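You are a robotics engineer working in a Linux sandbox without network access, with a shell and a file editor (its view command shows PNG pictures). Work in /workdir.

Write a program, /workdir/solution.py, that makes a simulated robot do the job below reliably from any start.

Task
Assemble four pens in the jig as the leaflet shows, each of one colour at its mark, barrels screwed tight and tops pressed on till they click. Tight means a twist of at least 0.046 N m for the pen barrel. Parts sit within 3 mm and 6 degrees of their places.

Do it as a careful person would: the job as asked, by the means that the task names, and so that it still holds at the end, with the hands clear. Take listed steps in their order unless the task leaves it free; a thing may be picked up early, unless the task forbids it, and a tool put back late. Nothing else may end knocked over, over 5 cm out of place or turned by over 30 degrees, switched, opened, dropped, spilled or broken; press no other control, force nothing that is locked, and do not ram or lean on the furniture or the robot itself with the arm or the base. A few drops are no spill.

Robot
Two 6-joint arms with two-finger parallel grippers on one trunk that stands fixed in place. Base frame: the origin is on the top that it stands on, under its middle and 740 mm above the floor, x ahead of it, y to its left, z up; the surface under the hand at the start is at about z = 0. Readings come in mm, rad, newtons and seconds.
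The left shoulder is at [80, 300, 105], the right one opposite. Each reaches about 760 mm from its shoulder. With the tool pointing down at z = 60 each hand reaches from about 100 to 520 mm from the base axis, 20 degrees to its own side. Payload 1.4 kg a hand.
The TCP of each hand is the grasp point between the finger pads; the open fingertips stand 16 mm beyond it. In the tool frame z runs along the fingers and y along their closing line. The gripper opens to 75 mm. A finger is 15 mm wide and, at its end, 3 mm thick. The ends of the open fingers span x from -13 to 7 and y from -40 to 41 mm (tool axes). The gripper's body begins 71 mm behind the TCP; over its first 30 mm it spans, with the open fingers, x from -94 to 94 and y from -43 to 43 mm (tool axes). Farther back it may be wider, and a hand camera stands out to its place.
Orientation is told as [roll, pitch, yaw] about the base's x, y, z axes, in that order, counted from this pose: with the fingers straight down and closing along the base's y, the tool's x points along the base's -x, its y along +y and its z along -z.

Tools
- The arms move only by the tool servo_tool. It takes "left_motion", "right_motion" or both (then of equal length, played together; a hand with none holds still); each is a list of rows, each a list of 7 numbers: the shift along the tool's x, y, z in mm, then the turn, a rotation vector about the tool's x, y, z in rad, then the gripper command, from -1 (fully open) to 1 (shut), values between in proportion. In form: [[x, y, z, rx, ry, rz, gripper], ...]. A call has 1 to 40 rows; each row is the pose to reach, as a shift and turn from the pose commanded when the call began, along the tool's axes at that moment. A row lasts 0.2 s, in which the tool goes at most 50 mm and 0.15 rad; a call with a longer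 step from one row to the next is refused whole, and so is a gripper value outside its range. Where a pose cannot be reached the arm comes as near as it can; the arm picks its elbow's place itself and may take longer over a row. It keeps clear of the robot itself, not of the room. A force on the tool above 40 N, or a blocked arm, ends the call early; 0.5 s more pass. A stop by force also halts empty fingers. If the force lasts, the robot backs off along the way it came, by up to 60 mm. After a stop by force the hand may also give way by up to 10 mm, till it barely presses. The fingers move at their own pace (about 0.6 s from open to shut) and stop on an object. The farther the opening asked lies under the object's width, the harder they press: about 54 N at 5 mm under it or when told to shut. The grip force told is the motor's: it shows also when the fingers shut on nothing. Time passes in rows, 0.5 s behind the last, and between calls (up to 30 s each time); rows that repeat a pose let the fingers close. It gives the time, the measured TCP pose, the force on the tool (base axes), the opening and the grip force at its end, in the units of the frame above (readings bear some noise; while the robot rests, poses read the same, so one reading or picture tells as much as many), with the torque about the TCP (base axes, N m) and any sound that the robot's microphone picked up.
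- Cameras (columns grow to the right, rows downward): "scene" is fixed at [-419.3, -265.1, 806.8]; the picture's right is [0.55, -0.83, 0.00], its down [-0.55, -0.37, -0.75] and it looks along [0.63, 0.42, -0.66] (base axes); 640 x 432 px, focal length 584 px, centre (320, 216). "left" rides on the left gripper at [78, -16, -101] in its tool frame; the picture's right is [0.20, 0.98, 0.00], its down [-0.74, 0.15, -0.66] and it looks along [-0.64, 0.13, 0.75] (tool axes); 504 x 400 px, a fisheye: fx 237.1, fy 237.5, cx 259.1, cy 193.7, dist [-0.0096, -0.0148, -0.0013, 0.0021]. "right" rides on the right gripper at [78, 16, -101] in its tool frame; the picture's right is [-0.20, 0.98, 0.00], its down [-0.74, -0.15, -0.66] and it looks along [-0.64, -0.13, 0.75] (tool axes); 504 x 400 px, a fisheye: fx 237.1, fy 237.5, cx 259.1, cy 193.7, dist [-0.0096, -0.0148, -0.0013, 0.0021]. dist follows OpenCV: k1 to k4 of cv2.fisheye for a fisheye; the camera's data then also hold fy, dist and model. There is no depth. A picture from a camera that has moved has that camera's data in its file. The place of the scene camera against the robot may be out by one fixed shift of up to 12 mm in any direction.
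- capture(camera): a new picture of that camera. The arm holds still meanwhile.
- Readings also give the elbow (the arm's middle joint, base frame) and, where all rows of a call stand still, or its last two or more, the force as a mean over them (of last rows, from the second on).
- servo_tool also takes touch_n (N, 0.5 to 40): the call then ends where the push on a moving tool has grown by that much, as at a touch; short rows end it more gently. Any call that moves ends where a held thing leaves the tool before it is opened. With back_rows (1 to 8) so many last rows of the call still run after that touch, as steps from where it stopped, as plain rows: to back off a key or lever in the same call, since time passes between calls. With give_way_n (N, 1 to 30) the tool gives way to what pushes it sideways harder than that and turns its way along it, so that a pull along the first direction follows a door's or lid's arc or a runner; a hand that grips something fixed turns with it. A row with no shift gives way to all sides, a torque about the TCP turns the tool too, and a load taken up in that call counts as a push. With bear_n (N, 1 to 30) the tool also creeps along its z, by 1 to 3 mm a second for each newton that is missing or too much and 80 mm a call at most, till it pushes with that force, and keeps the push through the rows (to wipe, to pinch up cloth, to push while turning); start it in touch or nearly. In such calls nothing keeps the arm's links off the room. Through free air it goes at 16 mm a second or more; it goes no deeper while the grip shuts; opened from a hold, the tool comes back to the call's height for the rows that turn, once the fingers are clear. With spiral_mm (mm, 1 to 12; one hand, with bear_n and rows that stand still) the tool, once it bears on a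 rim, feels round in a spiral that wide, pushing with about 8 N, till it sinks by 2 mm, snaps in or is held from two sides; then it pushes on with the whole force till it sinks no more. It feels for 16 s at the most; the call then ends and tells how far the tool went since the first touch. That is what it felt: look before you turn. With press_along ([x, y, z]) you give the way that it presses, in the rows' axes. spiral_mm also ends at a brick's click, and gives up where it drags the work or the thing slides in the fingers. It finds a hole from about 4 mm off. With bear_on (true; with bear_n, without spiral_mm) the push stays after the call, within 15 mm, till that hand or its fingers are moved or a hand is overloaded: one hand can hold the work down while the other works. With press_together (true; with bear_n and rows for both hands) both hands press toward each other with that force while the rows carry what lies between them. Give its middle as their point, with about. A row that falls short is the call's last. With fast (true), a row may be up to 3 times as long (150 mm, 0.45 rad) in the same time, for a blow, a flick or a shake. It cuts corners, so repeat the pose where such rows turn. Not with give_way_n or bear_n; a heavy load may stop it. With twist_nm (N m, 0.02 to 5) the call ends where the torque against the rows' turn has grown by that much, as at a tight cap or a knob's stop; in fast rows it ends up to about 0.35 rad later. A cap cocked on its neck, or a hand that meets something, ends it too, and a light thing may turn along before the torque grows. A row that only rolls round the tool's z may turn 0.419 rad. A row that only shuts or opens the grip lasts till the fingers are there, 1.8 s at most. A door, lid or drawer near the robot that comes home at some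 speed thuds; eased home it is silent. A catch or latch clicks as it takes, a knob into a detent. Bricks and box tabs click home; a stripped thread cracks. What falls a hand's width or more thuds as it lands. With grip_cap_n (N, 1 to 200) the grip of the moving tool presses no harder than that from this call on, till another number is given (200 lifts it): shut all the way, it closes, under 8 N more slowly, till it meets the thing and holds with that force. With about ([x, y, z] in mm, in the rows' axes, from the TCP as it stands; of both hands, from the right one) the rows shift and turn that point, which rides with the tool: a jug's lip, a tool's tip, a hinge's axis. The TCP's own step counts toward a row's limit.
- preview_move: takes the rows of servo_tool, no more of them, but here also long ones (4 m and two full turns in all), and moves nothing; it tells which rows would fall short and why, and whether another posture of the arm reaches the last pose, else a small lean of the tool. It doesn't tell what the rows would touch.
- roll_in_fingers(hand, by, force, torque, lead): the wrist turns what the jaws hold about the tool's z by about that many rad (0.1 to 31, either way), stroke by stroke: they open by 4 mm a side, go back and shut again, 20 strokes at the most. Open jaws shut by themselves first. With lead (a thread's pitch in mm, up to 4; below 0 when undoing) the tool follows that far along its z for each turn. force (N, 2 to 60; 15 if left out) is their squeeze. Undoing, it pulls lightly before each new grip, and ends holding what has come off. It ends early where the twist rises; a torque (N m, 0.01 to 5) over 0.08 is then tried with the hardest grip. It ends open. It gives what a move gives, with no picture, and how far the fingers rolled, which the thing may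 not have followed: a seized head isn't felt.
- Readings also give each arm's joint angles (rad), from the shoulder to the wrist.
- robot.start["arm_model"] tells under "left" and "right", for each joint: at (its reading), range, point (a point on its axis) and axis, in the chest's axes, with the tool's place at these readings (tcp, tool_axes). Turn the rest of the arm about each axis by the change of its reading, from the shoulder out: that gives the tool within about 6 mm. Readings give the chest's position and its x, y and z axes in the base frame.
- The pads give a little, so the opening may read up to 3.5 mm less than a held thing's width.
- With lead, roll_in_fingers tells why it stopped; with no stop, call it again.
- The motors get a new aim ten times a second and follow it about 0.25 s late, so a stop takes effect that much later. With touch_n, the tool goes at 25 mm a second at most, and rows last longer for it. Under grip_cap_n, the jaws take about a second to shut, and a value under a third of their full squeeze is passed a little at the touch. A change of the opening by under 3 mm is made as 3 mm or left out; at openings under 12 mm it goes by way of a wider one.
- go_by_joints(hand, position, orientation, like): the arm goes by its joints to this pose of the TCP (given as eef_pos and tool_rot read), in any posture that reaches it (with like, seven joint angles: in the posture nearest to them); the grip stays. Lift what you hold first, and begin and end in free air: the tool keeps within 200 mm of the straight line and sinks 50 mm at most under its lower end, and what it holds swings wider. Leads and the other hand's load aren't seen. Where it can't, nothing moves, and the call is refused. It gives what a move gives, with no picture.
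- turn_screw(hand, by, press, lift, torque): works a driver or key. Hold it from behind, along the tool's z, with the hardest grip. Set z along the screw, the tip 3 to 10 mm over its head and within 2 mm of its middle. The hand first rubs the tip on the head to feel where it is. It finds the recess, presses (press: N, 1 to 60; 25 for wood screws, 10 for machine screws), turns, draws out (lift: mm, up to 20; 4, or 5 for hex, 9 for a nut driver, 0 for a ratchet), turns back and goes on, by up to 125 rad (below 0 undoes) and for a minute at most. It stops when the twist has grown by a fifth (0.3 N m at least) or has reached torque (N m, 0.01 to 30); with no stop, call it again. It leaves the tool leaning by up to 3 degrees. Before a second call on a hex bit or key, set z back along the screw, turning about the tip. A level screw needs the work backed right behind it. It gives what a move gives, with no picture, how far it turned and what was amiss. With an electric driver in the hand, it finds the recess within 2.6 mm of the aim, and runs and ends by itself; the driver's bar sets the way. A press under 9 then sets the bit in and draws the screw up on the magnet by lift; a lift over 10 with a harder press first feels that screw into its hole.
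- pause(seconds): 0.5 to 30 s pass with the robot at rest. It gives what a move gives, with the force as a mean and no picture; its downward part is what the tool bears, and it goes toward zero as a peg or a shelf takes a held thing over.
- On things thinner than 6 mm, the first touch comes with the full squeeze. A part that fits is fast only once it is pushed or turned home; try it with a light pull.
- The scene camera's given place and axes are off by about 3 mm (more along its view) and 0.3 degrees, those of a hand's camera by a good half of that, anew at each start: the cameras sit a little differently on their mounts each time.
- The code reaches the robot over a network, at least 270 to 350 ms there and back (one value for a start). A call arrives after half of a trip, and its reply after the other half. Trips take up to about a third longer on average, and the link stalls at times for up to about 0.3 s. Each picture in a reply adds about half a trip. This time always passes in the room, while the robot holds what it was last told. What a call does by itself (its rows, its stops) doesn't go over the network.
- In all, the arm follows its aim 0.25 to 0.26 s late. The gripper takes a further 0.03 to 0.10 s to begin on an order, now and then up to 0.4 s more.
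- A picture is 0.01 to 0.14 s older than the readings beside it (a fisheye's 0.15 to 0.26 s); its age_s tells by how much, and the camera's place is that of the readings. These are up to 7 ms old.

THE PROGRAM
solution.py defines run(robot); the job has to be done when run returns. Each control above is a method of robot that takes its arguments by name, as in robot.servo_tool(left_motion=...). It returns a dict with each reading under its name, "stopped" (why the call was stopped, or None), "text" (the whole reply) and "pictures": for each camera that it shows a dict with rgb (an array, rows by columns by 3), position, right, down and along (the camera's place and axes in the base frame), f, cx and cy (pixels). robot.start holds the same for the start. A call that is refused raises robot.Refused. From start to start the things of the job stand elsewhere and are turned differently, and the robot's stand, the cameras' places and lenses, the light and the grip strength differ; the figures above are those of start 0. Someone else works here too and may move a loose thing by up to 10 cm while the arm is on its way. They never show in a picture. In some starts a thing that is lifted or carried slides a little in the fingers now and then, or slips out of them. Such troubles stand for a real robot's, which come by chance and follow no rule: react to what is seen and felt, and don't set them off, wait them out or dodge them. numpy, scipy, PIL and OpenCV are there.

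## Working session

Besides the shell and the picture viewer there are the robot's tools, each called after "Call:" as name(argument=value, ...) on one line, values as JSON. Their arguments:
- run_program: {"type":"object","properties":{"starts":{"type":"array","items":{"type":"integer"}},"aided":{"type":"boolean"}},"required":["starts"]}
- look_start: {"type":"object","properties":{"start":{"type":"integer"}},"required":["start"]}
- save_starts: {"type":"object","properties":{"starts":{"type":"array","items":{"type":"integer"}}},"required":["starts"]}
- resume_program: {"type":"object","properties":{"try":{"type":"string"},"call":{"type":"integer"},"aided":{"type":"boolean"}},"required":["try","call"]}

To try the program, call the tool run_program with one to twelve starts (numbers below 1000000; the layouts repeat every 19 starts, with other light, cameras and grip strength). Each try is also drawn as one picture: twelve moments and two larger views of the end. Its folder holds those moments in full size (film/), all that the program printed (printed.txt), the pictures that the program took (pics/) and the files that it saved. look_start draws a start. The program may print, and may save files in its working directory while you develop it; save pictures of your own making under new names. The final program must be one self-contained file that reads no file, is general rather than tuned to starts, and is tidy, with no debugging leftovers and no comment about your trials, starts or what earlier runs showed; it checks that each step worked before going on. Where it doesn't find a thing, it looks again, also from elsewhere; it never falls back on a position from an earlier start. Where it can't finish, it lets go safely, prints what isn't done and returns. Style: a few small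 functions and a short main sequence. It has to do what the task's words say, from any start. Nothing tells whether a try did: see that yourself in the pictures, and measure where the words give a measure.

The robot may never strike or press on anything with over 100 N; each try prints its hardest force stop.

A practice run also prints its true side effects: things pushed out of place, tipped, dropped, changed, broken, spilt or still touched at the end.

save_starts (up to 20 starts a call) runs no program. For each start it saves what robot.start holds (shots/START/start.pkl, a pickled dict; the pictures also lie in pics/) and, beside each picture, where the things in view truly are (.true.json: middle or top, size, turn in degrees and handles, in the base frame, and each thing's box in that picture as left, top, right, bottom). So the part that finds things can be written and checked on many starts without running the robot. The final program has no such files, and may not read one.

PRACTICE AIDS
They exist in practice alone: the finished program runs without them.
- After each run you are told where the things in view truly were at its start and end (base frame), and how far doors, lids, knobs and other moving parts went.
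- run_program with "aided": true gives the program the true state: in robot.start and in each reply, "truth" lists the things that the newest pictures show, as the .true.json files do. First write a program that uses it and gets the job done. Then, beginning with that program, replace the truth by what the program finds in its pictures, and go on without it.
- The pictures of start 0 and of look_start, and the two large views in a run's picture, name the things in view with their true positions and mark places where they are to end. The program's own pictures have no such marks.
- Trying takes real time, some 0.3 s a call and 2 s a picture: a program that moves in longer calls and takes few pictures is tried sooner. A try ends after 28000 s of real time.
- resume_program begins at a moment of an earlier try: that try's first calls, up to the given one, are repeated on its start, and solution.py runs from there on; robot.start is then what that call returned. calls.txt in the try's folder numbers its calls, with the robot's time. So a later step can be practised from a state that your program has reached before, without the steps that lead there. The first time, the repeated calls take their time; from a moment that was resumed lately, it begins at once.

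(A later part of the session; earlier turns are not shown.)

```bash
cd /workdir/runs; sq(){ sed -E 's/ call [0-9]+//; s/(settle \[[^]]*\]).*/\1/; s/  +/ /g' | cut -c1-200; }; head -18 015_start13/trace.txt | sq; sed -n '/PICK green refill/,$p' 015_start3/trace.txt | grep -v truth | head -14 | sq;  sed -n '/INSERT black top/,$p' 015_start10/trace.txt | head -24 | sq
```

```text
 barrel [ 276.33 -111.97] -0.1 ['black', 'red', 'green', 'blue'] 
 mark [197.55 68.36] -90.1 ['blue', 'red', 'green', 'black'] 
 refill [276.55 312.42] -0.2 ['green', 'blue', 'black', 'red'] 
 grip [ 277.63 -112.27] -0.1 ['black', 'red', 'green', 'blue'] [ 9.16 14.88 54.69 48.06]
 top [ 276.53 -182.16] -0.1 ['blue', 'green', 'red', 'black'] 
 left [26.95 6.42 3.08 19.55 63.51 39.02]
 right [ 22.1 -12.99 15.75 -0.62 9.16 -23.19]
 left [28.7 3.73 3.64 15.73 54.71 33.63]
 right [ 27.62 -20.72 9.88 7.63 8.34 -18.94]
 left [31.57 -5.23 6.74 14.09 39.47 39.57]
 right [ 29.39 -30.35 -2.91 17.91 15.61 -16.91]
 mount [-2.49 -3.83 0.87]
 mount [ 2.08 0.35 -0.7 ]
PICK blue grip robot None real 77
 plan [('right', 17, 48), ('left', 24, -11), ('right', 17, 108), ('right', 17, -11), ('left', 21, -71)]
 look 1 sup 16/356 miss [ 1.76 7.11 27.72] foot 3.0 lean [-0.01 0.01] off [ 6. -22. 25. -7. 3. -44.] TRUE ([355.0, 255.0, 33.0], -70.0, 0, [3.0, 63.0])
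 settle [ 0.02 -0.96 -1.91]
 look 2 sup 0/239 miss [-1.41 0.35 -2.15] foot 3.0 lean [-0. 0.] off [ 4. -21. 26. -9. 4. -47.] TRUE ([355.0, 255.0, 33.0], -70.0, 0, [3.0, 63.0])
PICK green refill robot 375.4 real 493
 plan [('right', 42, 57)]
 TEXT 141 ['left hand out of reach, approached as far as the arm can: row 4 (row 4: joint 4 at its end (1 is at the shoulder); short by 1.0 mm and 0.087 rad)']
green refill: the left arm did not get through: out of reach
PICK green refill robot None real 508
 plan [('right', 42, 57)]
 TEXT 146 ['right hand out of reach, approached as far as the arm can: row 36 (row 36: the arm would meet the other arm; short by 20.0 mm and 0.017 rad)']
green refill: the right arm did not get through: out of reach
PICK green refill robot None real 519
 plan [('right', 42, 57)]
 TEXT 150 ['right hand out of reach, approached as far as the arm can: row 1 (row 1: the arm would meet the other arm; short by 16.0 mm and 0.035 rad)']
green refill: the right arm did not get through: out of reach
PICK red refill robot None real 527
 plan [('left', 5, -28), ('left', 5, 0), ('left', 5, -57)]
INSERT black top robot 1511.9 real 1469
 look 89 sup 20/1255 miss [ 5.12 -4.18 31.63] lean [-0. 0.02] hold [ 0.82 -0.01 0.75] [-0.18 0.01] pen [-0.18 -0.1 ] foot 135.6 TRUE ([185.0, -69.0, 163.0], -91.0, 1, [136.0, 191.0])
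 settle [ 0.86 0.39 -0.18]
 settle [-0.14 0.81 0.95]
 settle [ 0.07 -0.53 0.14]
 look 90 sup 15/1195 miss [ 0.57 -1.27 6.14] lean [0. 0.] hold [0.61 0.05 0.33] [-0.19 0.01] pen [-0.19 0.2 ] foot 110.1 TRUE ([181.0, -66.0, 138.0], -91.0, 1, [111.0, 165.0])
 settle [ 0.75 -0.25 0.57]
 settle [-0.56 0.1 0.85]
 look 91 sup 16/1207 miss [-0.35 -1.5 6.59] lean [0. 0.01] hold [0.58 0.09 0.4 ] [-0.19 0.01] pen [0.17 1.33] foot 110.6 TRUE ([180.0, -65.0, 138.0], -91.0, 1, [111.0, 165.0])
 settle [ 0.44 0.56 -0.67]
 settle [-0.36 1.11 -0.16]
 settle [-0.16 0.28 0.43]
 look 92 sup 15/1205 miss [-0.38 -1.06 6.28] lean [0. 0.01] hold [0.62 0.09 0.35] [-0.19 0.01] pen [0.37 2.56] foot 110.2 TRUE ([180.0, -63.0, 138.0], -92.0, 1, [111.0, 165.0])
 settle [ 0.5 -0.82 -0.09]
 settle [-0.8 -0.59 -0.91]
 settle [-0.71 -0.06 0.32]
 look 93 sup 16/1211 miss [-1.34 -0.88 6.36] lean [-0. 0.] hold [0.67 0.11 0.46] [-0.2 0.01] pen [0.88 3.62] foot 110.3 TRUE ([180.0, -62.0, 138.0], -92.0, 1, [111.0, 165.0])
 settle [ 0.04 -0.23 0.45]
 look 94 sup 16/1222 miss [-0.82 -0.41 6.67] lean [0. 0.01] hold [0.72 0.15 0.32] [-0.21 0.01] pen [1.54 3.77] foot 110.6 TRUE ([181.0, -61.0, 138.0], -92.0, 1, [111.0, 165.0])
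 settle [ 0.92 -0.83 0.44]
 settle [ 0.21 -0.5 0.14]
 look 95 sup 14/1233 miss [-0.79 -0.71 6.16] lean [0.01 0.02] hold [0.77 0.19 0.25] [-0.22 0.01] pen [2.24 4.1 ] foot 110.1 TRUE ([182.0, -61.0, 138.0], -92.0, 1, [111.0, 165.0])
black top: the hand does not come to rest over its pen
 truth scene [('pen top', [180.0, 102.0, 124.0], -89.0, 0), ('pen top', [255.0, -232.0, 42.0], -90.0, 0), ('pen top', [205.0, -232.0, 42.0], -90.0, 0), ('pen top', [182.0, -61.0, 138.0], -92.0, 1)]
```

```bash
cd /workdir/dev && wc -l src/* && cat src/1_geometry.py src/2_vision.py
```

```text
  177 src/1_geometry.py
  197 src/2_vision.py
  211 src/3_arm.py
  248 src/4_bench.py
  265 src/5_job.py
 1098 total
"""Assembles four click pens in their jig: grips, refills, barrels, tops.

The arms' readings are too loose for these parts, so every picture is matched
against a model of the bench, which tells where the hands and parts truly are.
Lengths are in mm; poses are 4 x 4 matrices in the base frame.
"""
import itertools
from collections import namedtuple

import cv2
import numpy as np
from scipy.linalg import expm
from scipy.ndimage import map_coordinates
from scipy.optimize import least_squares
from scipy.spatial import ConvexHull
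from scipy.spatial.transform import Rotation

COLOURS = ("blue", "red", "green", "black")
X, Y, Z = np.eye(3)
FINGERS_DOWN = np.diag([-1.0, 1.0, -1.0, 1.0])
inv, norm = np.linalg.inv, np.linalg.norm


class Trouble(Exception):
    """A step that did not work."""


# ---------------------------------------------------------------- geometry

def frame(position=(0, 0, 0), turn=(0, 0, 0)):
    pose = np.eye(4)
    pose[:3, :3] = cv2.Rodrigues(np.array(turn, float))[0]
    pose[:3, 3] = position
    return pose


def frame_of(position, axes):
    return frame(position, Rotation.from_matrix(np.transpose(axes)).as_rotvec())


def turn_of(pose):
    return Rotation.from_matrix(pose[:3, :3]).as_rotvec()


def apply(pose, points):
    return np.asarray(points, float) @ pose[:3, :3].T + pose[:3, 3]


def wrap(angle, period=2 * np.pi):
    return (angle + period / 2) % period - period / 2


def bearing(vector):
    return np.arctan2(vector[1], vector[0])


def hinge(axis, point):
    """The twist that turns about a line."""
    return np.r_[axis, np.cross(point, axis)]


def slide(axis):
    return np.r_[0, 0, 0, axis]


def motion(twist):
    a, b, c, x, y, z = twist
    return expm(np.array([[0, -c, b, x], [c, 0, -a, y], [-b, a, 0, z], [0, 0, 0, 0]]))


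def upright(point, heading):
    return frame(point, Z * heading)


def attitude(heading, tilt):
    """Fingers down, leaning out by tilt toward the compass direction heading."""
    return frame(turn=Z * heading) @ frame(turn=-Y * tilt) @ FINGERS_DOWN


# ---------------------------------------------------------------- shapes

class Solid:
    """A convex piece of a body. The outline of a dark one is measured in pictures."""

    def __init__(self, points, dark=False):
        self.points, self.dark = np.array(points, float), dark
        self.planes = np.unique(ConvexHull(self.points).equations.round(4), axis=0)


def lathe(profile, dark=False, sides=20, at=(0, 0)):
    """A turned solid from its (radius, height) pairs."""
    angles = np.arange(sides) * 2 * np.pi / sides
    ring = np.c_[np.cos(angles), np.sin(angles)]
    return Solid([[*(at + radius * point), height] for radius, height in profile for point in ring], dark)


def rod(radius, low, high, **details):
    return lathe([(radius, low), (radius, high)], **details)


def block(xs, ys, zs, dark=False):
    return Solid(list(itertools.product(xs, ys, zs)), dark)


def hand_shape(opening):
    sections = [(15.5, 6.2, -5.8, 0.0, 0.0, 2.8, 2.2), (-11.2, 6.3, -29.4, 0.8, 0.9, 7.5, 5.0),
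                (-52.0, 6.4, -66.5, 3.3, 3.6, 24.4, 15.0)]
    rings = [[[near, a, z], [far, b, z], [near, c, z], [far, d, z]]
             for z, near, far, a, b, c, d in sections]
    fingers = [Solid((np.array(lower + upper) + Y * opening / 2) * (1, side, 1), dark=True)
               for side in (1, -1) for lower, upper in zip(rings, rings[1:])]
    roots = [block((-66, 7), side * (opening / 2 + np.array([2, 25])), (-66, -52)) for side in (1, -1)]
    return fingers + roots + [block((-94, 5), (-50, 50), (-100, -62)), rod(36, -190, -100, sides=8)]


SHAPES = {
    "grip": [rod(7.09, 16, 50, dark=True, sides=6), rod(4.7, 50, 60), lathe([(2, 0), (6, 16)], sides=8)],
    "refill": [rod(2.6, 53.7, 98, dark=True), rod(2.0, 0, 53.7, sides=8)],
    "barrel": [rod(6.33, 5, 70, dark=True), rod(7, 0, 5)],
    "top": [lathe([(6.35, 30), (6.35, 40), (5.4, 44)], dark=True), rod(3.3, 44, 54, sides=8),
            rod(3.5, 22, 30, sides=8), block((-1.5, 1.5), (-10, -6), (0, 40))],
    "mark": [block((-19, 19), (-6.63, 6.63), (0, 0.02), dark=True)],
}
FIXTURES = {
    "grip": [block((-100, 100), (-25, 25), (0, 28))],
    "refill": [block((-100, 100), (-25, 25), (0, 28))],
    "barrel": [block((-100, 100), (-16, 16), (0, 30))],
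    "top": [block((-100, 100), (-6, 6), (0, 45))],
    "mark": [rod(16, 4, 34, at=(56 * k - 84, 28.8)) for k in range(4)]
    + [rod(3.85, 4, 5, dark=True, at=(x, 41.5)) for x in (-55.8, 55.8)],
}
# Each kind stands in a row of four: pitch, height of the feet, height of the colour in view.
ROWS = {"grip": (50, 3, 40), "refill": (50, 3, 79), "barrel": (50, 3, 51),
        "top": (50, 15, 52), "mark": (56, 4.6, 4.6)}


class Body:
    def __init__(self, kind, colour, solids, pose):
        self.kind, self.colour, self.solids, self.pose = kind, colour, solids, pose

    def __str__(self):
        return f"{self.colour} {self.kind}"

    def point(self, height):
        return apply(self.pose, Z * height)

    def outside(self, other):
        """For each pair of solids, how far the other's lies beyond the best face of this one's."""
        corners = [apply(inv(self.pose) @ other.pose, solid.points) for solid in other.solids]
        return np.array([[(points @ solid.planes[:, :3].T + solid.planes[:, 3]).min(0).max()
                          for points in corners] for solid in self.solids])

    def gap(self, other):
        return np.maximum(self.outside(other), other.outside(self).T).min()


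class Freedom:
    """Ways in which some bodies and cameras may be off together; each twist is one sigma long."""

    def __init__(self, members, twists):
        self.members, self.twists = members, np.transpose(twists)
        self.amount = np.zeros(len(twists))

    def move(self, step):
        self.amount += step
        shift = motion(self.twists @ step)
        for member in self.members:
            member.pose = shift @ member.pose


def play_of(members, pose, shifts, turns):
    """Freedom to shift along and turn about the axes of a pose."""
    axes, origin = pose[:3, :3].T, pose[:3, 3]
    return Freedom(members, [slide(a) * s for a, s in zip(axes, shifts) if s]
                   + [hinge(a, origin) * s for a, s in zip(axes, turns) if s])


# ---------------------------------------------------------------- pictures

def colour_labels(rgb, strict=1.0):
    """Each pixel's index in COLOURS, or -1. Less strict, it takes pale and shiny ones too."""
    image = cv2.GaussianBlur(rgb.astype(np.float32), (0, 0), 0.8) + 4
    grey = image.mean(2)
    image /= np.median(image[grey > np.percentile(grey, 65)], axis=0)
    r, g, b = image.transpose(2, 0, 1)
    labels = np.full(grey.shape, -1)
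    labels[image.max(2) < 0.42 ** strict] = 3
    labels[(b > 1.35 ** strict * g) & (b > 1.5 ** strict * r) & (b > 0.15)] = 0
    labels[(r > 1.7 ** strict * g) & (r > 1.6 ** strict * b) & (r > 0.2)] = 1
    labels[(g > 1.35 ** strict * r) & (g > 1.2 ** strict * b) & (g > 0.12)] = 2
    return labels


def lookup(labels, pixels):
    return map_coordinates(labels, pixels.T[::-1], order=0, mode="nearest")


def silhouette(points, eye, spacing):
    """Points along the outline of a convex solid as seen from eye, and their directions."""
    rays = points - eye
    ahead = rays.mean(0) / norm(rays.mean(0))
    across = np.cross(ahead, (0.3, 0.5, 0.81))
    flat = np.c_[rays @ across, rays @ np.cross(ahead, across)] / (rays @ ahead)[:, None]
    corners = points[cv2.convexHull((1000 * flat).astype(np.float32), returnPoints=False).ravel()]
    sides = np.roll(corners, -1, axis=0) - corners
    lengths = norm(sides, axis=1)
    ends = np.r_[0, np.cumsum(lengths)]
    marks = np.arange(spacing / 2, ends[-1], spacing)
    side = np.searchsorted(ends, marks) - 1
    directions = sides[side] / lengths[side, None]
    return corners[side] + directions * (marks - ends[side])[:, None], directions


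class View:
    """A fisheye picture, with the pose of its camera and the hand that carries it."""

    def __init__(self, picture, pose, hand):
        self.picture, self.pose, self.hand = picture, pose, hand
        self.focal = np.array([picture["f"], picture["fy"]])
        self.centre = np.array([picture["cx"], picture["cy"]])
        self.lens = np.r_[picture["dist"][::-1], 1]
        self.ink = cv2.GaussianBlur(picture["rgb"].astype(np.float32), (0, 0), 0.6).min(2)
        self.labels, self.tints = colour_labels(picture["rgb"]), colour_labels(picture["rgb"], 0.55)

    def project(self, points):
        local = apply(inv(self.pose), points)
        radius = norm(local[..., :2], axis=-1, keepdims=True) + 1e-9
        angle = np.arctan2(radius, local[..., 2:])
        bent = angle * np.polyval(self.lens, np.minimum(angle, 1.5) ** 2)
        return local[..., :2] / radius * bent * self.focal + self.centre

    def drop(self, pixels, height):
        """Where the rays through these pixels cross a level plane."""
        flat = (pixels - self.centre) / self.focal
        angle = bent = norm(flat, axis=-1, keepdims=True) + 1e-9
        for _ in range(8):
            angle = bent / np.polyval(self.lens, angle ** 2)
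        rays = np.c_[flat / bent * np.sin(angle), np.cos(angle)] @ self.pose[:3, :3].T
        return self.pose[:3, 3] + rays * (height - self.pose[2, 3]) / rays[:, 2:]

    def inside(self, pixels, margin=6):
        size = np.array(self.ink.shape[::-1])
        return (((pixels > margin) & (pixels < size - 1 - margin)).all(-1)
                & (norm(pixels - self.centre, axis=-1) < 246 - margin))

    def visible(self, points, owners, bodies):
        """Which points of their (body, solid) owners show, with nothing in front and nothing dark behind."""
        clear = self.inside(self.project(points))
        for body in dict.fromkeys([*bodies, self.hand]):
            eye, ends = apply(inv(body.pose), self.pose[:3, 3]), apply(inv(body.pose), points)
            own = owners[:, 0] == id(body)
            for solid in body.solids:
                margin = np.where(own & (not solid.dark), -0.3, 0.8)[:, None]
                outside = solid.planes[:, :3] @ eye + solid.planes[:, 3] - margin
                slope = (ends - eye) @ solid.planes[:, :3].T + 1e-9
                cross = -outside / slope
                enter = np.where(slope < 0, cross, 0).max(1, initial=0)
                leave = np.where(slope > 0, cross, np.inf).min(1, initial=3 if solid.dark else 1)
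                clear &= (enter >= leave) | (own & (owners[:, 1] == id(solid)))
        return clear

    def features(self, targets, bodies, outline):
        """Visible points of the targets' dark solids, on their outlines or inside them."""
        found = []
        for k, body in enumerate(targets):
            for solid in (s for s in body.solids if s.dark):
                corners = apply(body.pose, solid.points)
                points, directions = silhouette(corners, self.pose[:3, 3], 1.5 if outline else 8)
                if not outline:
                    points = 0.5 * points + 0.5 * corners.mean(0)
                found += [(p, d, k, (id(body), id(solid))) for p, d in zip(points, directions)]
        points, directions, index, owners = map(np.array, zip(*found))
        keep = self.visible(points, owners, bodies)
        return points[keep], directions[keep], index[keep]

    def edges(self, targets, bodies, reach):
        """Looks across the expected outlines for the step from a part to what is behind it."""
        points, directions, index = self.features(targets, bodies, outline=True)
        pixels = self.project(points)
        along = self.project(points + 0.01 * directions) - pixels
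        along /= norm(along, axis=1, keepdims=True) + 1e-12
        outward = along[:, ::-1] * (1, -1)
        offsets = np.arange(-reach - 1.5, reach + 1.6, 0.5)
        line = pixels[:, None] + outward[:, None] * offsets[:, None]
        ink = np.mean([map_coordinates(self.ink, (line + k * along[:, None]).T[::-1], order=1).T
                       for k in (-1, 0, 1)], axis=0)
        rise = ink[:, 4:] - ink[:, :-4]
        peak = np.argmax(rise[:, 1:-1], axis=1) + 1
        a, b, c = (rise[np.arange(len(rise)), peak + k] for k in (-1, 0, 1))
        offset = offsets[2:-2][peak] + 0.25 * (a - c) / np.minimum(a - 2 * b + c, -1e-6)
        pixels = pixels + outward * np.clip(offset, -reach, reach)[:, None]
        colours = np.array([COLOURS.index(body.colour) for body in targets])[index]
        good = ((b > 10) & (b >= a) & (b >= c) & (lookup(self.tints, pixels - 1.5 * outward) == colours)
                & (lookup(self.labels, pixels + 2.5 * outward) != colours))
        local = np.array([inv(body.pose) for body in targets])[index]
        local = np.einsum("nij,nj->ni", local, np.c_[points, np.ones(len(points))])
        return index[good], local[good], pixels[good], outward[good]

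    def sensitivity(self, points, index, targets, freedoms):
        """Pixel shift of each point for one sigma of each freedom."""
        pixels = self.project(points)
        slope = np.stack([self.project(points + 0.01 * a) - pixels for a in (X, Y, Z)], -1) / 0.01
        wrench = np.concatenate([np.cross(points[:, None], slope), slope], -1)
        signs = [np.array([(t in f.members) - (self in f.members) for t in targets]) for f in freedoms]
        return np.concatenate([wrench @ f.twists * sign[index, None, None]
                               for f, sign in zip(freedoms, signs)], -1)

    def distances(self):
        """For each colour, how far each pixel lies from its patches; below zero within them."""
        def spread(mask):
            return cv2.distanceTransform(mask.astype(np.uint8), cv2.DIST_L2, 5)
        return np.array([np.minimum(spread(self.labels != k), 10) - np.minimum(spread(self.labels == k), 2)
                         for k in range(4)])


def advance(freedoms, step):
    for freedom in freedoms:
        freedom.move(step[:len(freedom.amount)])
        step = step[len(freedom.amount):]


def align(views, targets, bodies, freedom):
    """Rough fit: searches one freedom at random till the targets lie on patches of their colours."""
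    colours = np.array([COLOURS.index(body.colour) for body in targets])
    marks = []
    for view in views:
        points, _, index = view.features(targets, bodies, outline=False)
        marks.append((view.project(points), view.sensitivity(points, index, targets, [freedom]),
                      colours[index], view.distances()))
    random = np.random.default_rng(0)
    best = np.zeros((1, len(freedom.amount)))
    for spread in 1.3 * 0.6 ** np.arange(6):
        trials = best[random.integers(len(best), size=800)]
        trials = np.r_[best, trials + spread * random.normal(size=trials.shape)]
        cost = 2 * ((freedom.amount + trials) ** 2).sum(1)
        for pixels, slopes, colour, distances in marks:
            column, row = np.moveaxis(pixels[..., None] + slopes @ trials.T, 1, 0)
            layer = np.broadcast_to(colour[:, None], row.shape)
            cost += map_coordinates(distances, [layer, row, column], order=1, mode="nearest").sum(0)
        best = trials[np.argsort(cost)[:12]]
    freedom.move(best[0])


def fit(views, targets, bodies, freedoms, reaches=(5, 3, 2)):
    """Fine fit: moves the freedoms till the outlines lie on the pictures' edges.

    Returns how many edge points bear out each target."""
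    for reach in reaches:
        edges = [view.edges(targets, bodies, reach) for view in views]
        for _ in range(4):
            poses = np.array([body.pose for body in targets])
            slopes, misses = [], []
            for view, (index, local, pixels, outward) in zip(views, edges):
                points = np.einsum("nij,nj->ni", poses[index], local)[:, :3]
                slope = view.sensitivity(points, index, targets, freedoms)
                slopes.append(np.einsum("ni,nik->nk", outward, slope))
                misses.append(((pixels - view.project(points)) * outward).sum(1))
            slopes, misses = np.vstack(slopes), np.concatenate(misses)
            slopes = np.c_[slopes, np.full(len(misses), 0.2)]  # blur widens or narrows all outlines
            weighted = slopes.T * 2 / (1 + (4 * misses / reach) ** 2)
            amounts = np.concatenate([f.amount for f in freedoms] + [[0]])
            advance(freedoms, np.linalg.solve(weighted @ slopes + np.eye(len(amounts)),
                                              weighted @ misses - amounts))
    index = np.concatenate([e[0] for e in edges])
    return dict(zip(targets, np.bincount(index, np.exp(-(misses / 0.8) ** 2), len(targets))))


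def cover(views, body, bodies):
    """The share of a body's visible points that show its colour, and their number."""
    hits = [lookup(view.tints, view.project(view.features([body], bodies, outline=False)[0])) for view in views]
    hits = np.concatenate(hits) == COLOURS.index(body.colour)
    return hits.sum() / max(len(hits), 1), len(hits)
```

```bash
cd /workdir/dev && cat src/3_arm.py src/4_bench.py
```

```text
# ---------------------------------------------------------------- arms

FRICTION = np.array([12, 20, -25, 18, 11, -13]) / 1000  # how far each joint trails its command, rad
STIFFNESS = np.array([80, 80, 80, 10, 10, 10]) * 1000  # N mm per rad
WRIST_LAG = np.array([0, 0, 0, 0.6, 0.6, 0.6])  # rows by which the wrist is later than the arm
STRETCHED = 0.7  # the elbow's angle at which the arm is as good as straight
OPEN = 75
PINCH = frame(8 * Z)  # the middle of the pads, in the tool's frame


class Arm:
    """One arm. Its true joint angles are its readings plus an offset that the pictures tell."""

    def __init__(self, robot, side):
        self.robot, self.side = robot, side
        model = robot.start["arm_model"][side]
        chest = frame_of(robot.start["chest position"], robot.start["chest axes"])
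        self.used = [k for k, axis in enumerate(model["axis"]) if any(axis)]
        axes = np.array(model["axis"])[self.used] @ chest[:3, :3].T
        self.axes = axes / norm(axes, axis=1, keepdims=True)
        self.pivots = apply(chest, model["point"])[self.used]
        self.rest = np.array(model["at"])[self.used]
        self.limits = np.array(model["range"])[self.used].T
        self.rest_pose = chest @ frame_of(model["tcp"], model["tool_axes"])
        self.offset, self.doubt = np.zeros(6), 0.04
        self.outward = np.sign(self.pivots[0, 1])
        self.opening, self.held, self.hold, self.heard = OPEN, None, None, ""
        self.read(robot.start)
        self.resync()
        self.nominal_mount = inv(self.command) @ self.camera_pose(robot.start["pictures"][side])
        self.mount = self.nominal_mount

    def forward(self, joints):
        """The tool's pose, and each joint's twist."""
        pose, twists = np.eye(4), []
        for axis, pivot, angle in zip(self.axes, self.pivots, joints - self.rest):
            twists.append(hinge(pose[:3, :3] @ axis, apply(pose, pivot)))
            pose = pose @ frame(pivot, axis * angle) @ frame(-pivot)
        return pose @ self.rest_pose, np.array(twists)

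    def inverse(self, pose, joints=None):
        if joints is None:
            joints = self.rest + np.array([-self.heading(pose), 0, 0, 0, 0, wrap(bearing(-pose[:, 0]) - self.heading(pose))])
        for _ in range(40):
            now, twists = self.forward(joints)
            turn = turn_of(pose @ inv(now))
            error = np.r_[turn, pose[:3, 3] - now[:3, 3] - np.cross(turn, now[:3, 3])]
            step = np.linalg.lstsq(twists.T, error, rcond=None)[0]
            joints = joints + step / max(1, abs(step).max() / 0.4)
            if abs(step).max() < 1e-4:
                return wrap(joints)
        return joints + np.inf

    def margin(self, pose):
        """How far, at a true pose, the joints stay from their limits and the camera from the arm's foot."""
        joints = self.inverse(pose) - self.offset
        camera = (pose @ self.mount)[:3, 3]
        foot = norm(camera - (*self.pivots[0, :2], min(camera[2], self.pivots[1, 2]))) - 85
        return min((joints - self.limits[0]).min(), (self.limits[1] - joints).min(), joints[2] - STRETCHED, foot / 150)

    def reach(self, pose, joints=None):
        """The joint command for a true pose."""
        joints = self.inverse(pose, joints)
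        if not np.isfinite(joints).all():
            raise Trouble(f"the {self.side} arm cannot reach that far")
        return joints - self.offset

    @staticmethod
    def camera_pose(picture):
        return frame_of(picture["position"], [picture[k] for k in ("right", "down", "along")])

    def read(self, reply):
        self.reply = reply
        turn = Rotation.from_euler("xyz", reply[self.side + "_tool_rot"]).as_rotvec()
        self.joints = self.inverse(frame(reply[self.side + "_eef_pos"], turn) @ FINGERS_DOWN,
                                   np.array(reply[self.side + "_joint angles"])[self.used])
        self.width = reply[self.side + "_grip_width"]
        self.twist = reply[self.side + "_ft_torque"][2]
        self.heard += "".join(line for line in reply.get("text", "").splitlines() if line.startswith("heard"))

    @property
    def pose(self):
        return self.forward(self.joints + self.offset)[0]

    @property
    def aimed_pose(self):
        return self.forward(self.aim + self.offset)[0]

    def view(self):
        picture = self.robot.capture(camera=self.side)["pictures"][self.side]
        view = View(picture, self.pose @ self.mount, Body("hand", "black", hand_shape(self.width), self.pose))
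        view.arm, view.joints = self, self.joints
        return view

    def looseness(self, view):
        """The freedom of a view, and of what its hand holds, through the joints' offsets."""
        twists = self.forward(view.joints + self.offset)[1]
        return Freedom([view, view.hand] + [self.held] * bool(self.held), twists * self.doubt)

    def learn(self, view):
        self.offset = self.inverse(view.hand.pose, view.joints + self.offset) - view.joints

    def calibrate(self, views):
        """Finds the camera's place on the hand from the outline of the open fingers."""
        hand = Body("hand", "black", hand_shape(OPEN), np.eye(4))
        seen = [View(view.picture, self.mount, hand) for view in views]
        fit(seen, [hand], [], [play_of(seen, self.mount, [2] * 3, [0.002] * 3)], (10, 7, 4, 3, 2))
        self.mount = seen[0].pose
        for view in views:
            view.pose = view.hand.pose @ self.mount

    def play(self, path, **options):
        """Runs through joint commands, one a row. False if the robot cut them short."""
        for first in range(0, len(path), 40):
            poses = [self.forward(joints)[0] for joints in path[first:first + 40]]
            steps = [inv(self.command) @ pose for pose in poses]
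            rows = [np.r_[s[:3, 3], turn_of(s), 1 - 2 * self.opening / OPEN].tolist() for s in steps]
            self.read(self.robot.servo_tool(**{self.side + "_motion": rows}, **options))
            self.command, self.aim = poses[-1], path[first:first + 40][-1]
            if self.reply["stopped"] or "out of reach" in self.reply["text"]:
                self.resync()
                return False
        return True

    def resync(self):
        """After a move that the robot steered itself, the command is taken to be where the arm is."""
        self.command, self.aim, self.settled = self.forward(self.joints)[0], self.joints, 0

    def line(self, pose, pace=25, swing=0.08):
        """Joint commands along the straight line to a true pose, in steps of mm and rad."""
        start, path = self.aimed_pose, [self.aim]
        step = inv(start) @ pose
        count = int(max(norm(step[:3, 3]) / pace, norm(turn_of(step)) / swing)) + 1
        for share in np.arange(1, count + 1) / count:
            path.append(self.reach(start @ frame(step[:3, 3] * share, turn_of(step) * share), path[-1] + self.offset))
        return path[1:]

    def arc(self, pose):
        """Joint commands that go evenly to a true pose; they stay within the joints' limits."""
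        goal = self.reach(pose)
        twists = self.forward(self.aim)[1]
        sweep = abs(goal - self.aim)
        reach = norm(twists[:, 3:] + np.cross(twists[:, :3], self.command[:3, 3]), axis=1)
        count = int(max(sweep @ reach / 36, norm(sweep) / 0.07)) + 1
        return list(np.linspace(self.aim, goal, count + 1)[1:])

    def lead(self, path):
        """A path's commands, each ahead by as much as the moving joints trail."""
        steps = np.diff([self.aim] + path, axis=0)
        pace = abs(steps).max(1, keepdims=True) + 1e-4
        return list(path + 0.75 * abs(FRICTION) * np.clip(steps / pace * 10, -1, 1))

    def follow(self, commands, **options):
        if not self.play(commands, **options):
            raise Trouble(f"the {self.side} arm did not get through: {self.reply['stopped'] or 'out of reach'}")

    def move(self, path, shake=0.0, rest=2):
        commands = self.lead(path)
        commands += commands[-1:] * rest
        self.follow([q + FRICTION * shake * (-1) ** (k // 2) for k, q in enumerate(commands)] + path[-1:])

    def settle(self, path, swings=12):
        """Follows a path and ends in a dying shake, which works the joints' friction off."""
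        sizes = np.linspace(1.3, 0.6, swings) * (-1) ** np.arange(swings)
        self.follow(self.lead(path) + [path[-1] + FRICTION * size for size in np.repeat(sizes, 2)] + path[-1:])
        self.settled += 1
        self.command = self.forward(self.aim + (self.joints - self.aim) / min(self.settled, 4))[0]

    def grip(self, opening, force=200):
        self.opening = opening
        self.play([self.aim] * (3 if opening else 9), grip_cap_n=force)

    def roll(self, pose, swing, opening, force=200):
        """Sets the fingers, then rolls the tool to a pose. Returns the twist that is left on it."""
        self.opening = opening
        path = self.line(pose, swing=swing)
        commands = self.lead(path)
        early = list(commands + WRIST_LAG * np.diff([self.aim] + path, axis=0))
        self.follow([self.aim] * (2 if opening else 6) + early + commands[-1:] * 4, fast=True, grip_cap_n=force)
        self.aim = path[-1]
        return abs(self.twist)

    def press(self, joints, force):
        """From a posture, bears straight down on the pads' middle with so many newtons."""
        pose, twists = self.forward(joints + self.offset)
        lever = (twists[:, 3:] + np.cross(twists[:, :3], (pose @ PINCH)[:3, 3]))[:, 2]
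        goal = joints - force * lever / STIFFNESS
        self.follow(list(np.linspace(self.aim, goal, 6)[1:]) + [goal] * 3)

    def heading(self, pose):
        """The compass direction from the arm's base to a pose."""
        return bearing(pose[:3, 3] - self.pivots[0])

    def raised(self, pose, height):
        """The tool over a pose at some height, leaning out as far as it must to get there."""
        axis = frame(turn=Z * self.heading(pose))[:3, 1]
        for lean in np.arange(0, 0.9, 0.04):
            above = frame(turn=-axis * lean) @ pose
            above[:3, 3] = *pose[:2, 3], max(height, pose[2, 3])
            if self.margin(above) > 0.06:
                return above
        raise Trouble(f"the {self.side} arm cannot reach over {pose[:2, 3].round()}")

    def travel(self, pose, height):
        """Up to a height, over, and down to a pose."""
        start = self.aimed_pose
        for stop in self.raised(start, height), self.raised(pose, height), pose:
            if not np.allclose(stop, self.aimed_pose, atol=0.02):
                self.move(self.arc(stop), rest=1)


# ---------------------------------------------------------------- finding things

# Where the left hand looks from (x, y, z, heading); the right one does so mirrored.
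VIEWPOINTS = [(205, 105, 160, 0), (195, 200, 165, 0), (215, 320, 165, 0), (270, 170, 160, -0.6),
              (280, 80, 160, 0), (280, 260, 170, 0), (175, 120, 160, 0), (290, 350, 170, -0.2)]
ROOM = 215  # kept between the two hands


def patches(view, colour):
    """Middles and areas of a colour's patches."""
    _, _, stats, middles = cv2.connectedComponentsWithStats((view.labels == colour).astype(np.uint8))
    keep = 1 + np.flatnonzero(stats[1:, cv2.CC_STAT_AREA] >= 20)
    return middles[keep], stats[keep, cv2.CC_STAT_AREA]


def make_row(kind, pose, colours):
    """A rack or the jig, followed by the four things in it."""
    pitch, foot, _ = ROWS[kind]
    return [Body("fixture", "black", FIXTURES[kind], pose)] + [
        Body(kind, colour, SHAPES[kind], pose @ frame((pitch * (k - 1.5), 0, foot)))
        for k, colour in enumerate(colours)]


def row_guesses(view, kind):
    """Rows that a blue, a red and a green patch at the right spacing may belong to."""
    pitch, _, height = ROWS[kind]
    spots = [view.drop(patches(view, k)[0], height)[:, :2] @ (1, 1j) for k in range(3)]
    for trio in itertools.product(*[s[(abs(s) < 650) & (s.real > 50)] for s in spots]):
        trio = np.array(trio)
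        for slots in itertools.permutations(range(4), 3):
            places = pitch * (np.array(slots) - 1.5)
            spread = places - places.mean()
            direction = spread @ trio / (spread @ spread)
            middle = trio.mean() - direction * places.mean()
            forward = -direction.imag if kind == "mark" else direction.real
            if forward > 0 and abs(abs(direction) - 1) < 0.2 and abs(middle + direction * places - trio).max() < 6:
                colours = [COLOURS[slots.index(k)] if k in slots else "black" for k in range(4)]
                yield make_row(kind, frame((middle.real, middle.imag, 0), Z * np.angle(direction)), colours)


def likeness(view, row):
    """How well a row, moved within the camera's doubt, matches the picture: 0 to 1."""
    freedom = play_of(row, row[0].pose, (3, 3, 10), (0.03, 0.05, 0.03))
    align([view], row[1:], row, freedom)
    support = fit([view], row[1:], row, [freedom], (4, 2))
    points, _, index = view.features(row[1:], row, outline=True)
    shares = []
    for k, body in enumerate(row[1:]):
        pixels = view.project(points[index == k]).astype(np.float32)
        if len(pixels) < 15:
            return 0
        shares.append(support[body] / len(pixels))
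        if body.colour != "black":
            middles, areas = patches(view, COLOURS.index(body.colour))
            ratio = areas[np.argmin(norm(middles - pixels.mean(0), axis=1))] / cv2.contourArea(cv2.convexHull(pixels))
            shares[-1] *= min(ratio, 1 / ratio)
    centre = row[0].pose[:3, 3]
    level = frame(centre - (centre - view.pose[:3, 3]) * centre[2] / (centre[2] - view.pose[2, 3]),
                  Z * bearing(row[0].pose[:, 0])) @ inv(row[0].pose)
    for body in row:
        body.pose = level @ body.pose
    return np.mean(shares) * (min(shares) > 0.1)


def sightings(view, kinds):
    """The rows that a view may show, each with its likeness."""
    guesses = [row for kind in kinds for row in row_guesses(view, kind)
               if norm((row[0].pose - view.pose)[:2, 3]) < 300]
    return [(score, row) for row in guesses if (score := likeness(view, row)) > 0.4]


def best_rows(guesses):
    """One row of each kind, the likeliest first, no two in the same place."""
    rows = {}
    for _, row in sorted(guesses, key=lambda guess: -guess[0]):
        gaps = [apply(inv(other[0].pose), row[0].pose[:3, 3])[:2] for other in rows.values()]
        if all(abs(gap / (120, 36)).max() > 1 for gap in gaps):
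            rows.setdefault(row[1].kind, row)
    return rows


def find_hold(view, views, bodies):
    """Looks for a held part where it may have slid or tipped in the fingers; returns the play that it has there."""
    part = view.arm.held
    fit([view], [part], bodies, [play_of([part], part.pose, (0, 0, 3), ())], (16, 8))
    freedom = play_of([part], view.hand.pose @ PINCH, (1, 0.3, 1), (0.015, 0.05, 0.02))
    align(views, [part], bodies, freedom)
    fit([view], [part], bodies, [play_of([part], part.pose, (0, 0, 3), ())], (16, 8))
    return freedom


class Bench:
    """Both arms, and where everything is as far as the pictures have told."""

    def __init__(self, robot):
        self.arms = [Arm(robot, "left"), Arm(robot, "right")]
        self.rows = {}
        self.pens = {colour: [] for colour in COLOURS}
        self.wobbles = {}

    @property
    def bodies(self):
        return [body for row in self.rows.values() for body in row]

    @property
    def landmarks(self):
        held = [arm.held for arm in self.arms]
        return [body for body in self.bodies if body not in held]

    def part(self, kind, colour):
        return next(body for body in self.rows[kind][1:] if body.colour == colour)

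    def socket(self, colour):
        """The pose of the socket behind a colour's mark, at the height of the table."""
        return self.part("mark", colour).pose @ frame((0, 28.8, -ROWS["mark"][1]))

    def other(self, arm):
        return self.arms[arm is self.arms[0]]

    def by_distance(self, pose):
        return sorted(self.arms, key=lambda arm: norm(pose[:2, 3] - arm.pivots[0, :2]))

    def clearance(self, arm):
        """The height at which a hand, with what it holds, passes over everything."""
        tops = [apply(body.pose, solid.points)[:, 2].max() for body in self.landmarks for solid in body.solids]
        return max(tops, default=120) + 20 + (norm(arm.hold[:3, 3]) if arm.held else 18)

    def has_room(self, pose, opening, part):
        """Whether a hand at a pose is clear of the fixtures, and well clear of all parts but one."""
        hand = Body("hand", "black", hand_shape(opening), pose)
        return all(hand.gap(body) > 4 * (body.kind != "fixture") for body in self.landmarks if body is not part)

    def stand_by(self, arm, pose):
        """Sets a hand beside a place, out of the other's way, with its camera on that place."""
        x, y, z = pose[:3, 3]
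        spot = np.array([min(x + 20, 300), y + ROOM * arm.outward, np.clip(z + 50, self.clearance(arm), 190)])
        if norm(spot - arm.aimed_pose[:3, 3]) > 15:
            arm.travel(frame(spot) @ attitude(-0.55 * arm.outward, 0.35), self.clearance(arm))

    def go(self, arm, pose):
        """Takes a hand over everything to a pose; the other one makes room first."""
        other = self.other(arm)
        if (other.aimed_pose[1, 3] - pose[1, 3]) * other.outward < ROOM - 15:
            self.stand_by(other, pose)
        arm.travel(pose, self.clearance(arm))

    def survey(self):
        """Finds the jig and the racks, looking from more places while any is missing."""
        views, guesses = [], []
        for number, (x, y, z, heading) in enumerate(VIEWPOINTS):
            for arm in self.arms:
                self.go(arm, frame((x, y * arm.outward, z)) @ attitude(heading * arm.outward, 0.2))
                views.append(arm.view())
                arm.calibrate([view for view in views if view.arm is arm])
                guesses += sightings(views[-1], ROWS)
            rough = best_rows(guesses)
            if number >= 2 and len(rough) == len(ROWS):
                self.chart(views, rough)
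                if len(self.rows) == len(ROWS):
                    return self.centre(views)
        raise Trouble("could not find the jig and all four racks")

    def chart(self, views, rough):
        """Ties the views together by the rows that they share, adding each row as it comes up."""
        self.rows = {}
        for number, view in enumerate(views * 2):
            view.hand.pose = view.arm.forward(view.joints + view.arm.offset)[0]
            view.pose = view.hand.pose @ view.arm.mount
            if self.rows:
                align([view], self.bodies, self.bodies, view.arm.looseness(view))
                fit([view], self.bodies, self.bodies, [view.arm.looseness(view)])
            guesses = sightings(view, [kind for kind in ROWS if kind not in self.rows])
            self.rows.update(best_rows([(score, row) for score, row in guesses
                                        if norm((row[0].pose - rough[row[1].kind][0].pose)[:2, 3]) < 40]))
            if self.rows:
                self.adjust(views[:number + 1])
                view.arm.learn(view)
                view.arm.doubt = 0.02
        self.find_hexagons(views)

    def adjust(self, views):
        rows = [play_of(row, row[0].pose, (10, 10, 0), (0, 0, 0.05)) for row in self.rows.values()]
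        leans = [play_of([part], part.pose, (0.3, 0.3, 0), (0.02, 0.02, 0)) for part in self.rows.get("refill", [])[1:]]
        fit(views, self.bodies, self.bodies, [v.arm.looseness(v) for v in views] + rows + leans, (7, 5, 3, 2))

    def find_hexagons(self, views):
        """How each grip is turned shows in its width from different sides."""
        for grip in self.rows.get("grip", [])[1:]:
            start, results = grip.pose, []
            for angle in np.radians(np.arange(0, 60, 12)):
                grip.pose = start @ frame(turn=Z * angle)
                freedom = play_of([grip], grip.pose, (0.3, 0.3, 0), (0, 0, 0.2))
                results.append((fit(views, [grip], self.bodies, [freedom], (2, 2))[grip], grip.pose))
            grip.pose = max(results, key=lambda result: result[0])[1]

    def centre(self, views):
        """Shifts the whole map to where each arm's joint offsets come out most alike in all views."""
        def shift(x):
            return frame((x[0], x[1], 0), Z * x[2] / 300)

        def misfit(x):
            offsets = [np.array([arm.inverse(shift(x) @ v.hand.pose, v.joints) - v.joints
                                 for v in views if v.arm is arm]) for arm in self.arms]
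            return np.concatenate([(o - 0.9 * o.mean(0)).ravel() for o in offsets])

        best = shift(least_squares(misfit, np.ones(3), diff_step=0.01).x)
        for thing in self.bodies + views + [view.hand for view in views]:
            thing.pose = best @ thing.pose
        for view in views:
            view.arm.learn(view)
            view.arm.doubt = 0.012

    def seat(self, part, height):
        """Notes that a part is in its pen, which has some play in its socket, as the part has in the pen."""
        pen, socket = self.pens[part.colour], self.socket(part.colour)
        base = pen[0].pose if pen else socket
        part.pose = base @ upright(Z * (height - base[2, 3]), bearing((inv(base) @ part.pose)[:, 0]))
        if part not in pen:
            pen.append(part)
        if len(pen) == 1:
            self.wobbles[part.colour] = [play_of(pen, socket @ frame(20 * Z), (0.3, 0.3, 0), (0.025, 0.025, 0))]
        else:
            lean = 0.025 if part.kind == "refill" else 0.012
            self.wobbles[part.colour][1:] = [play_of([part], part.pose, (0.2, 0.2, 0), (lean, lean, 0))]

    def look(self, arms, colour, loose=()):
        """Takes a picture with each arm; updates the arms, what they hold, the pens and the loose freedoms."""
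        views = [arm.view() for arm in arms]
        bodies = self.bodies + [view.hand for view in views]
        holders = [view for view in views if view.arm.held]
        for view in holders:
            view.arm.held.pose = view.hand.pose @ view.arm.hold
        freedoms = [view.arm.looseness(view) for view in views]
        for view, freedom in zip(views, freedoms):
            align([view], self.landmarks, bodies, freedom)
        if len(self.pens[colour]) > 1:
            for wobble in self.wobbles[colour]:
                align(views, self.pens[colour], bodies, wobble)
        for view in holders:
            freedoms.append(find_hold(view, views, bodies))
        self.support = fit(views, self.bodies, bodies, [*freedoms, *sum(self.wobbles.values(), []), *loose])
        for view in views:
            view.arm.learn(view)
        for view in holders:
            view.arm.hold = inv(view.hand.pose) @ view.arm.held.pose
        self.views = views
```

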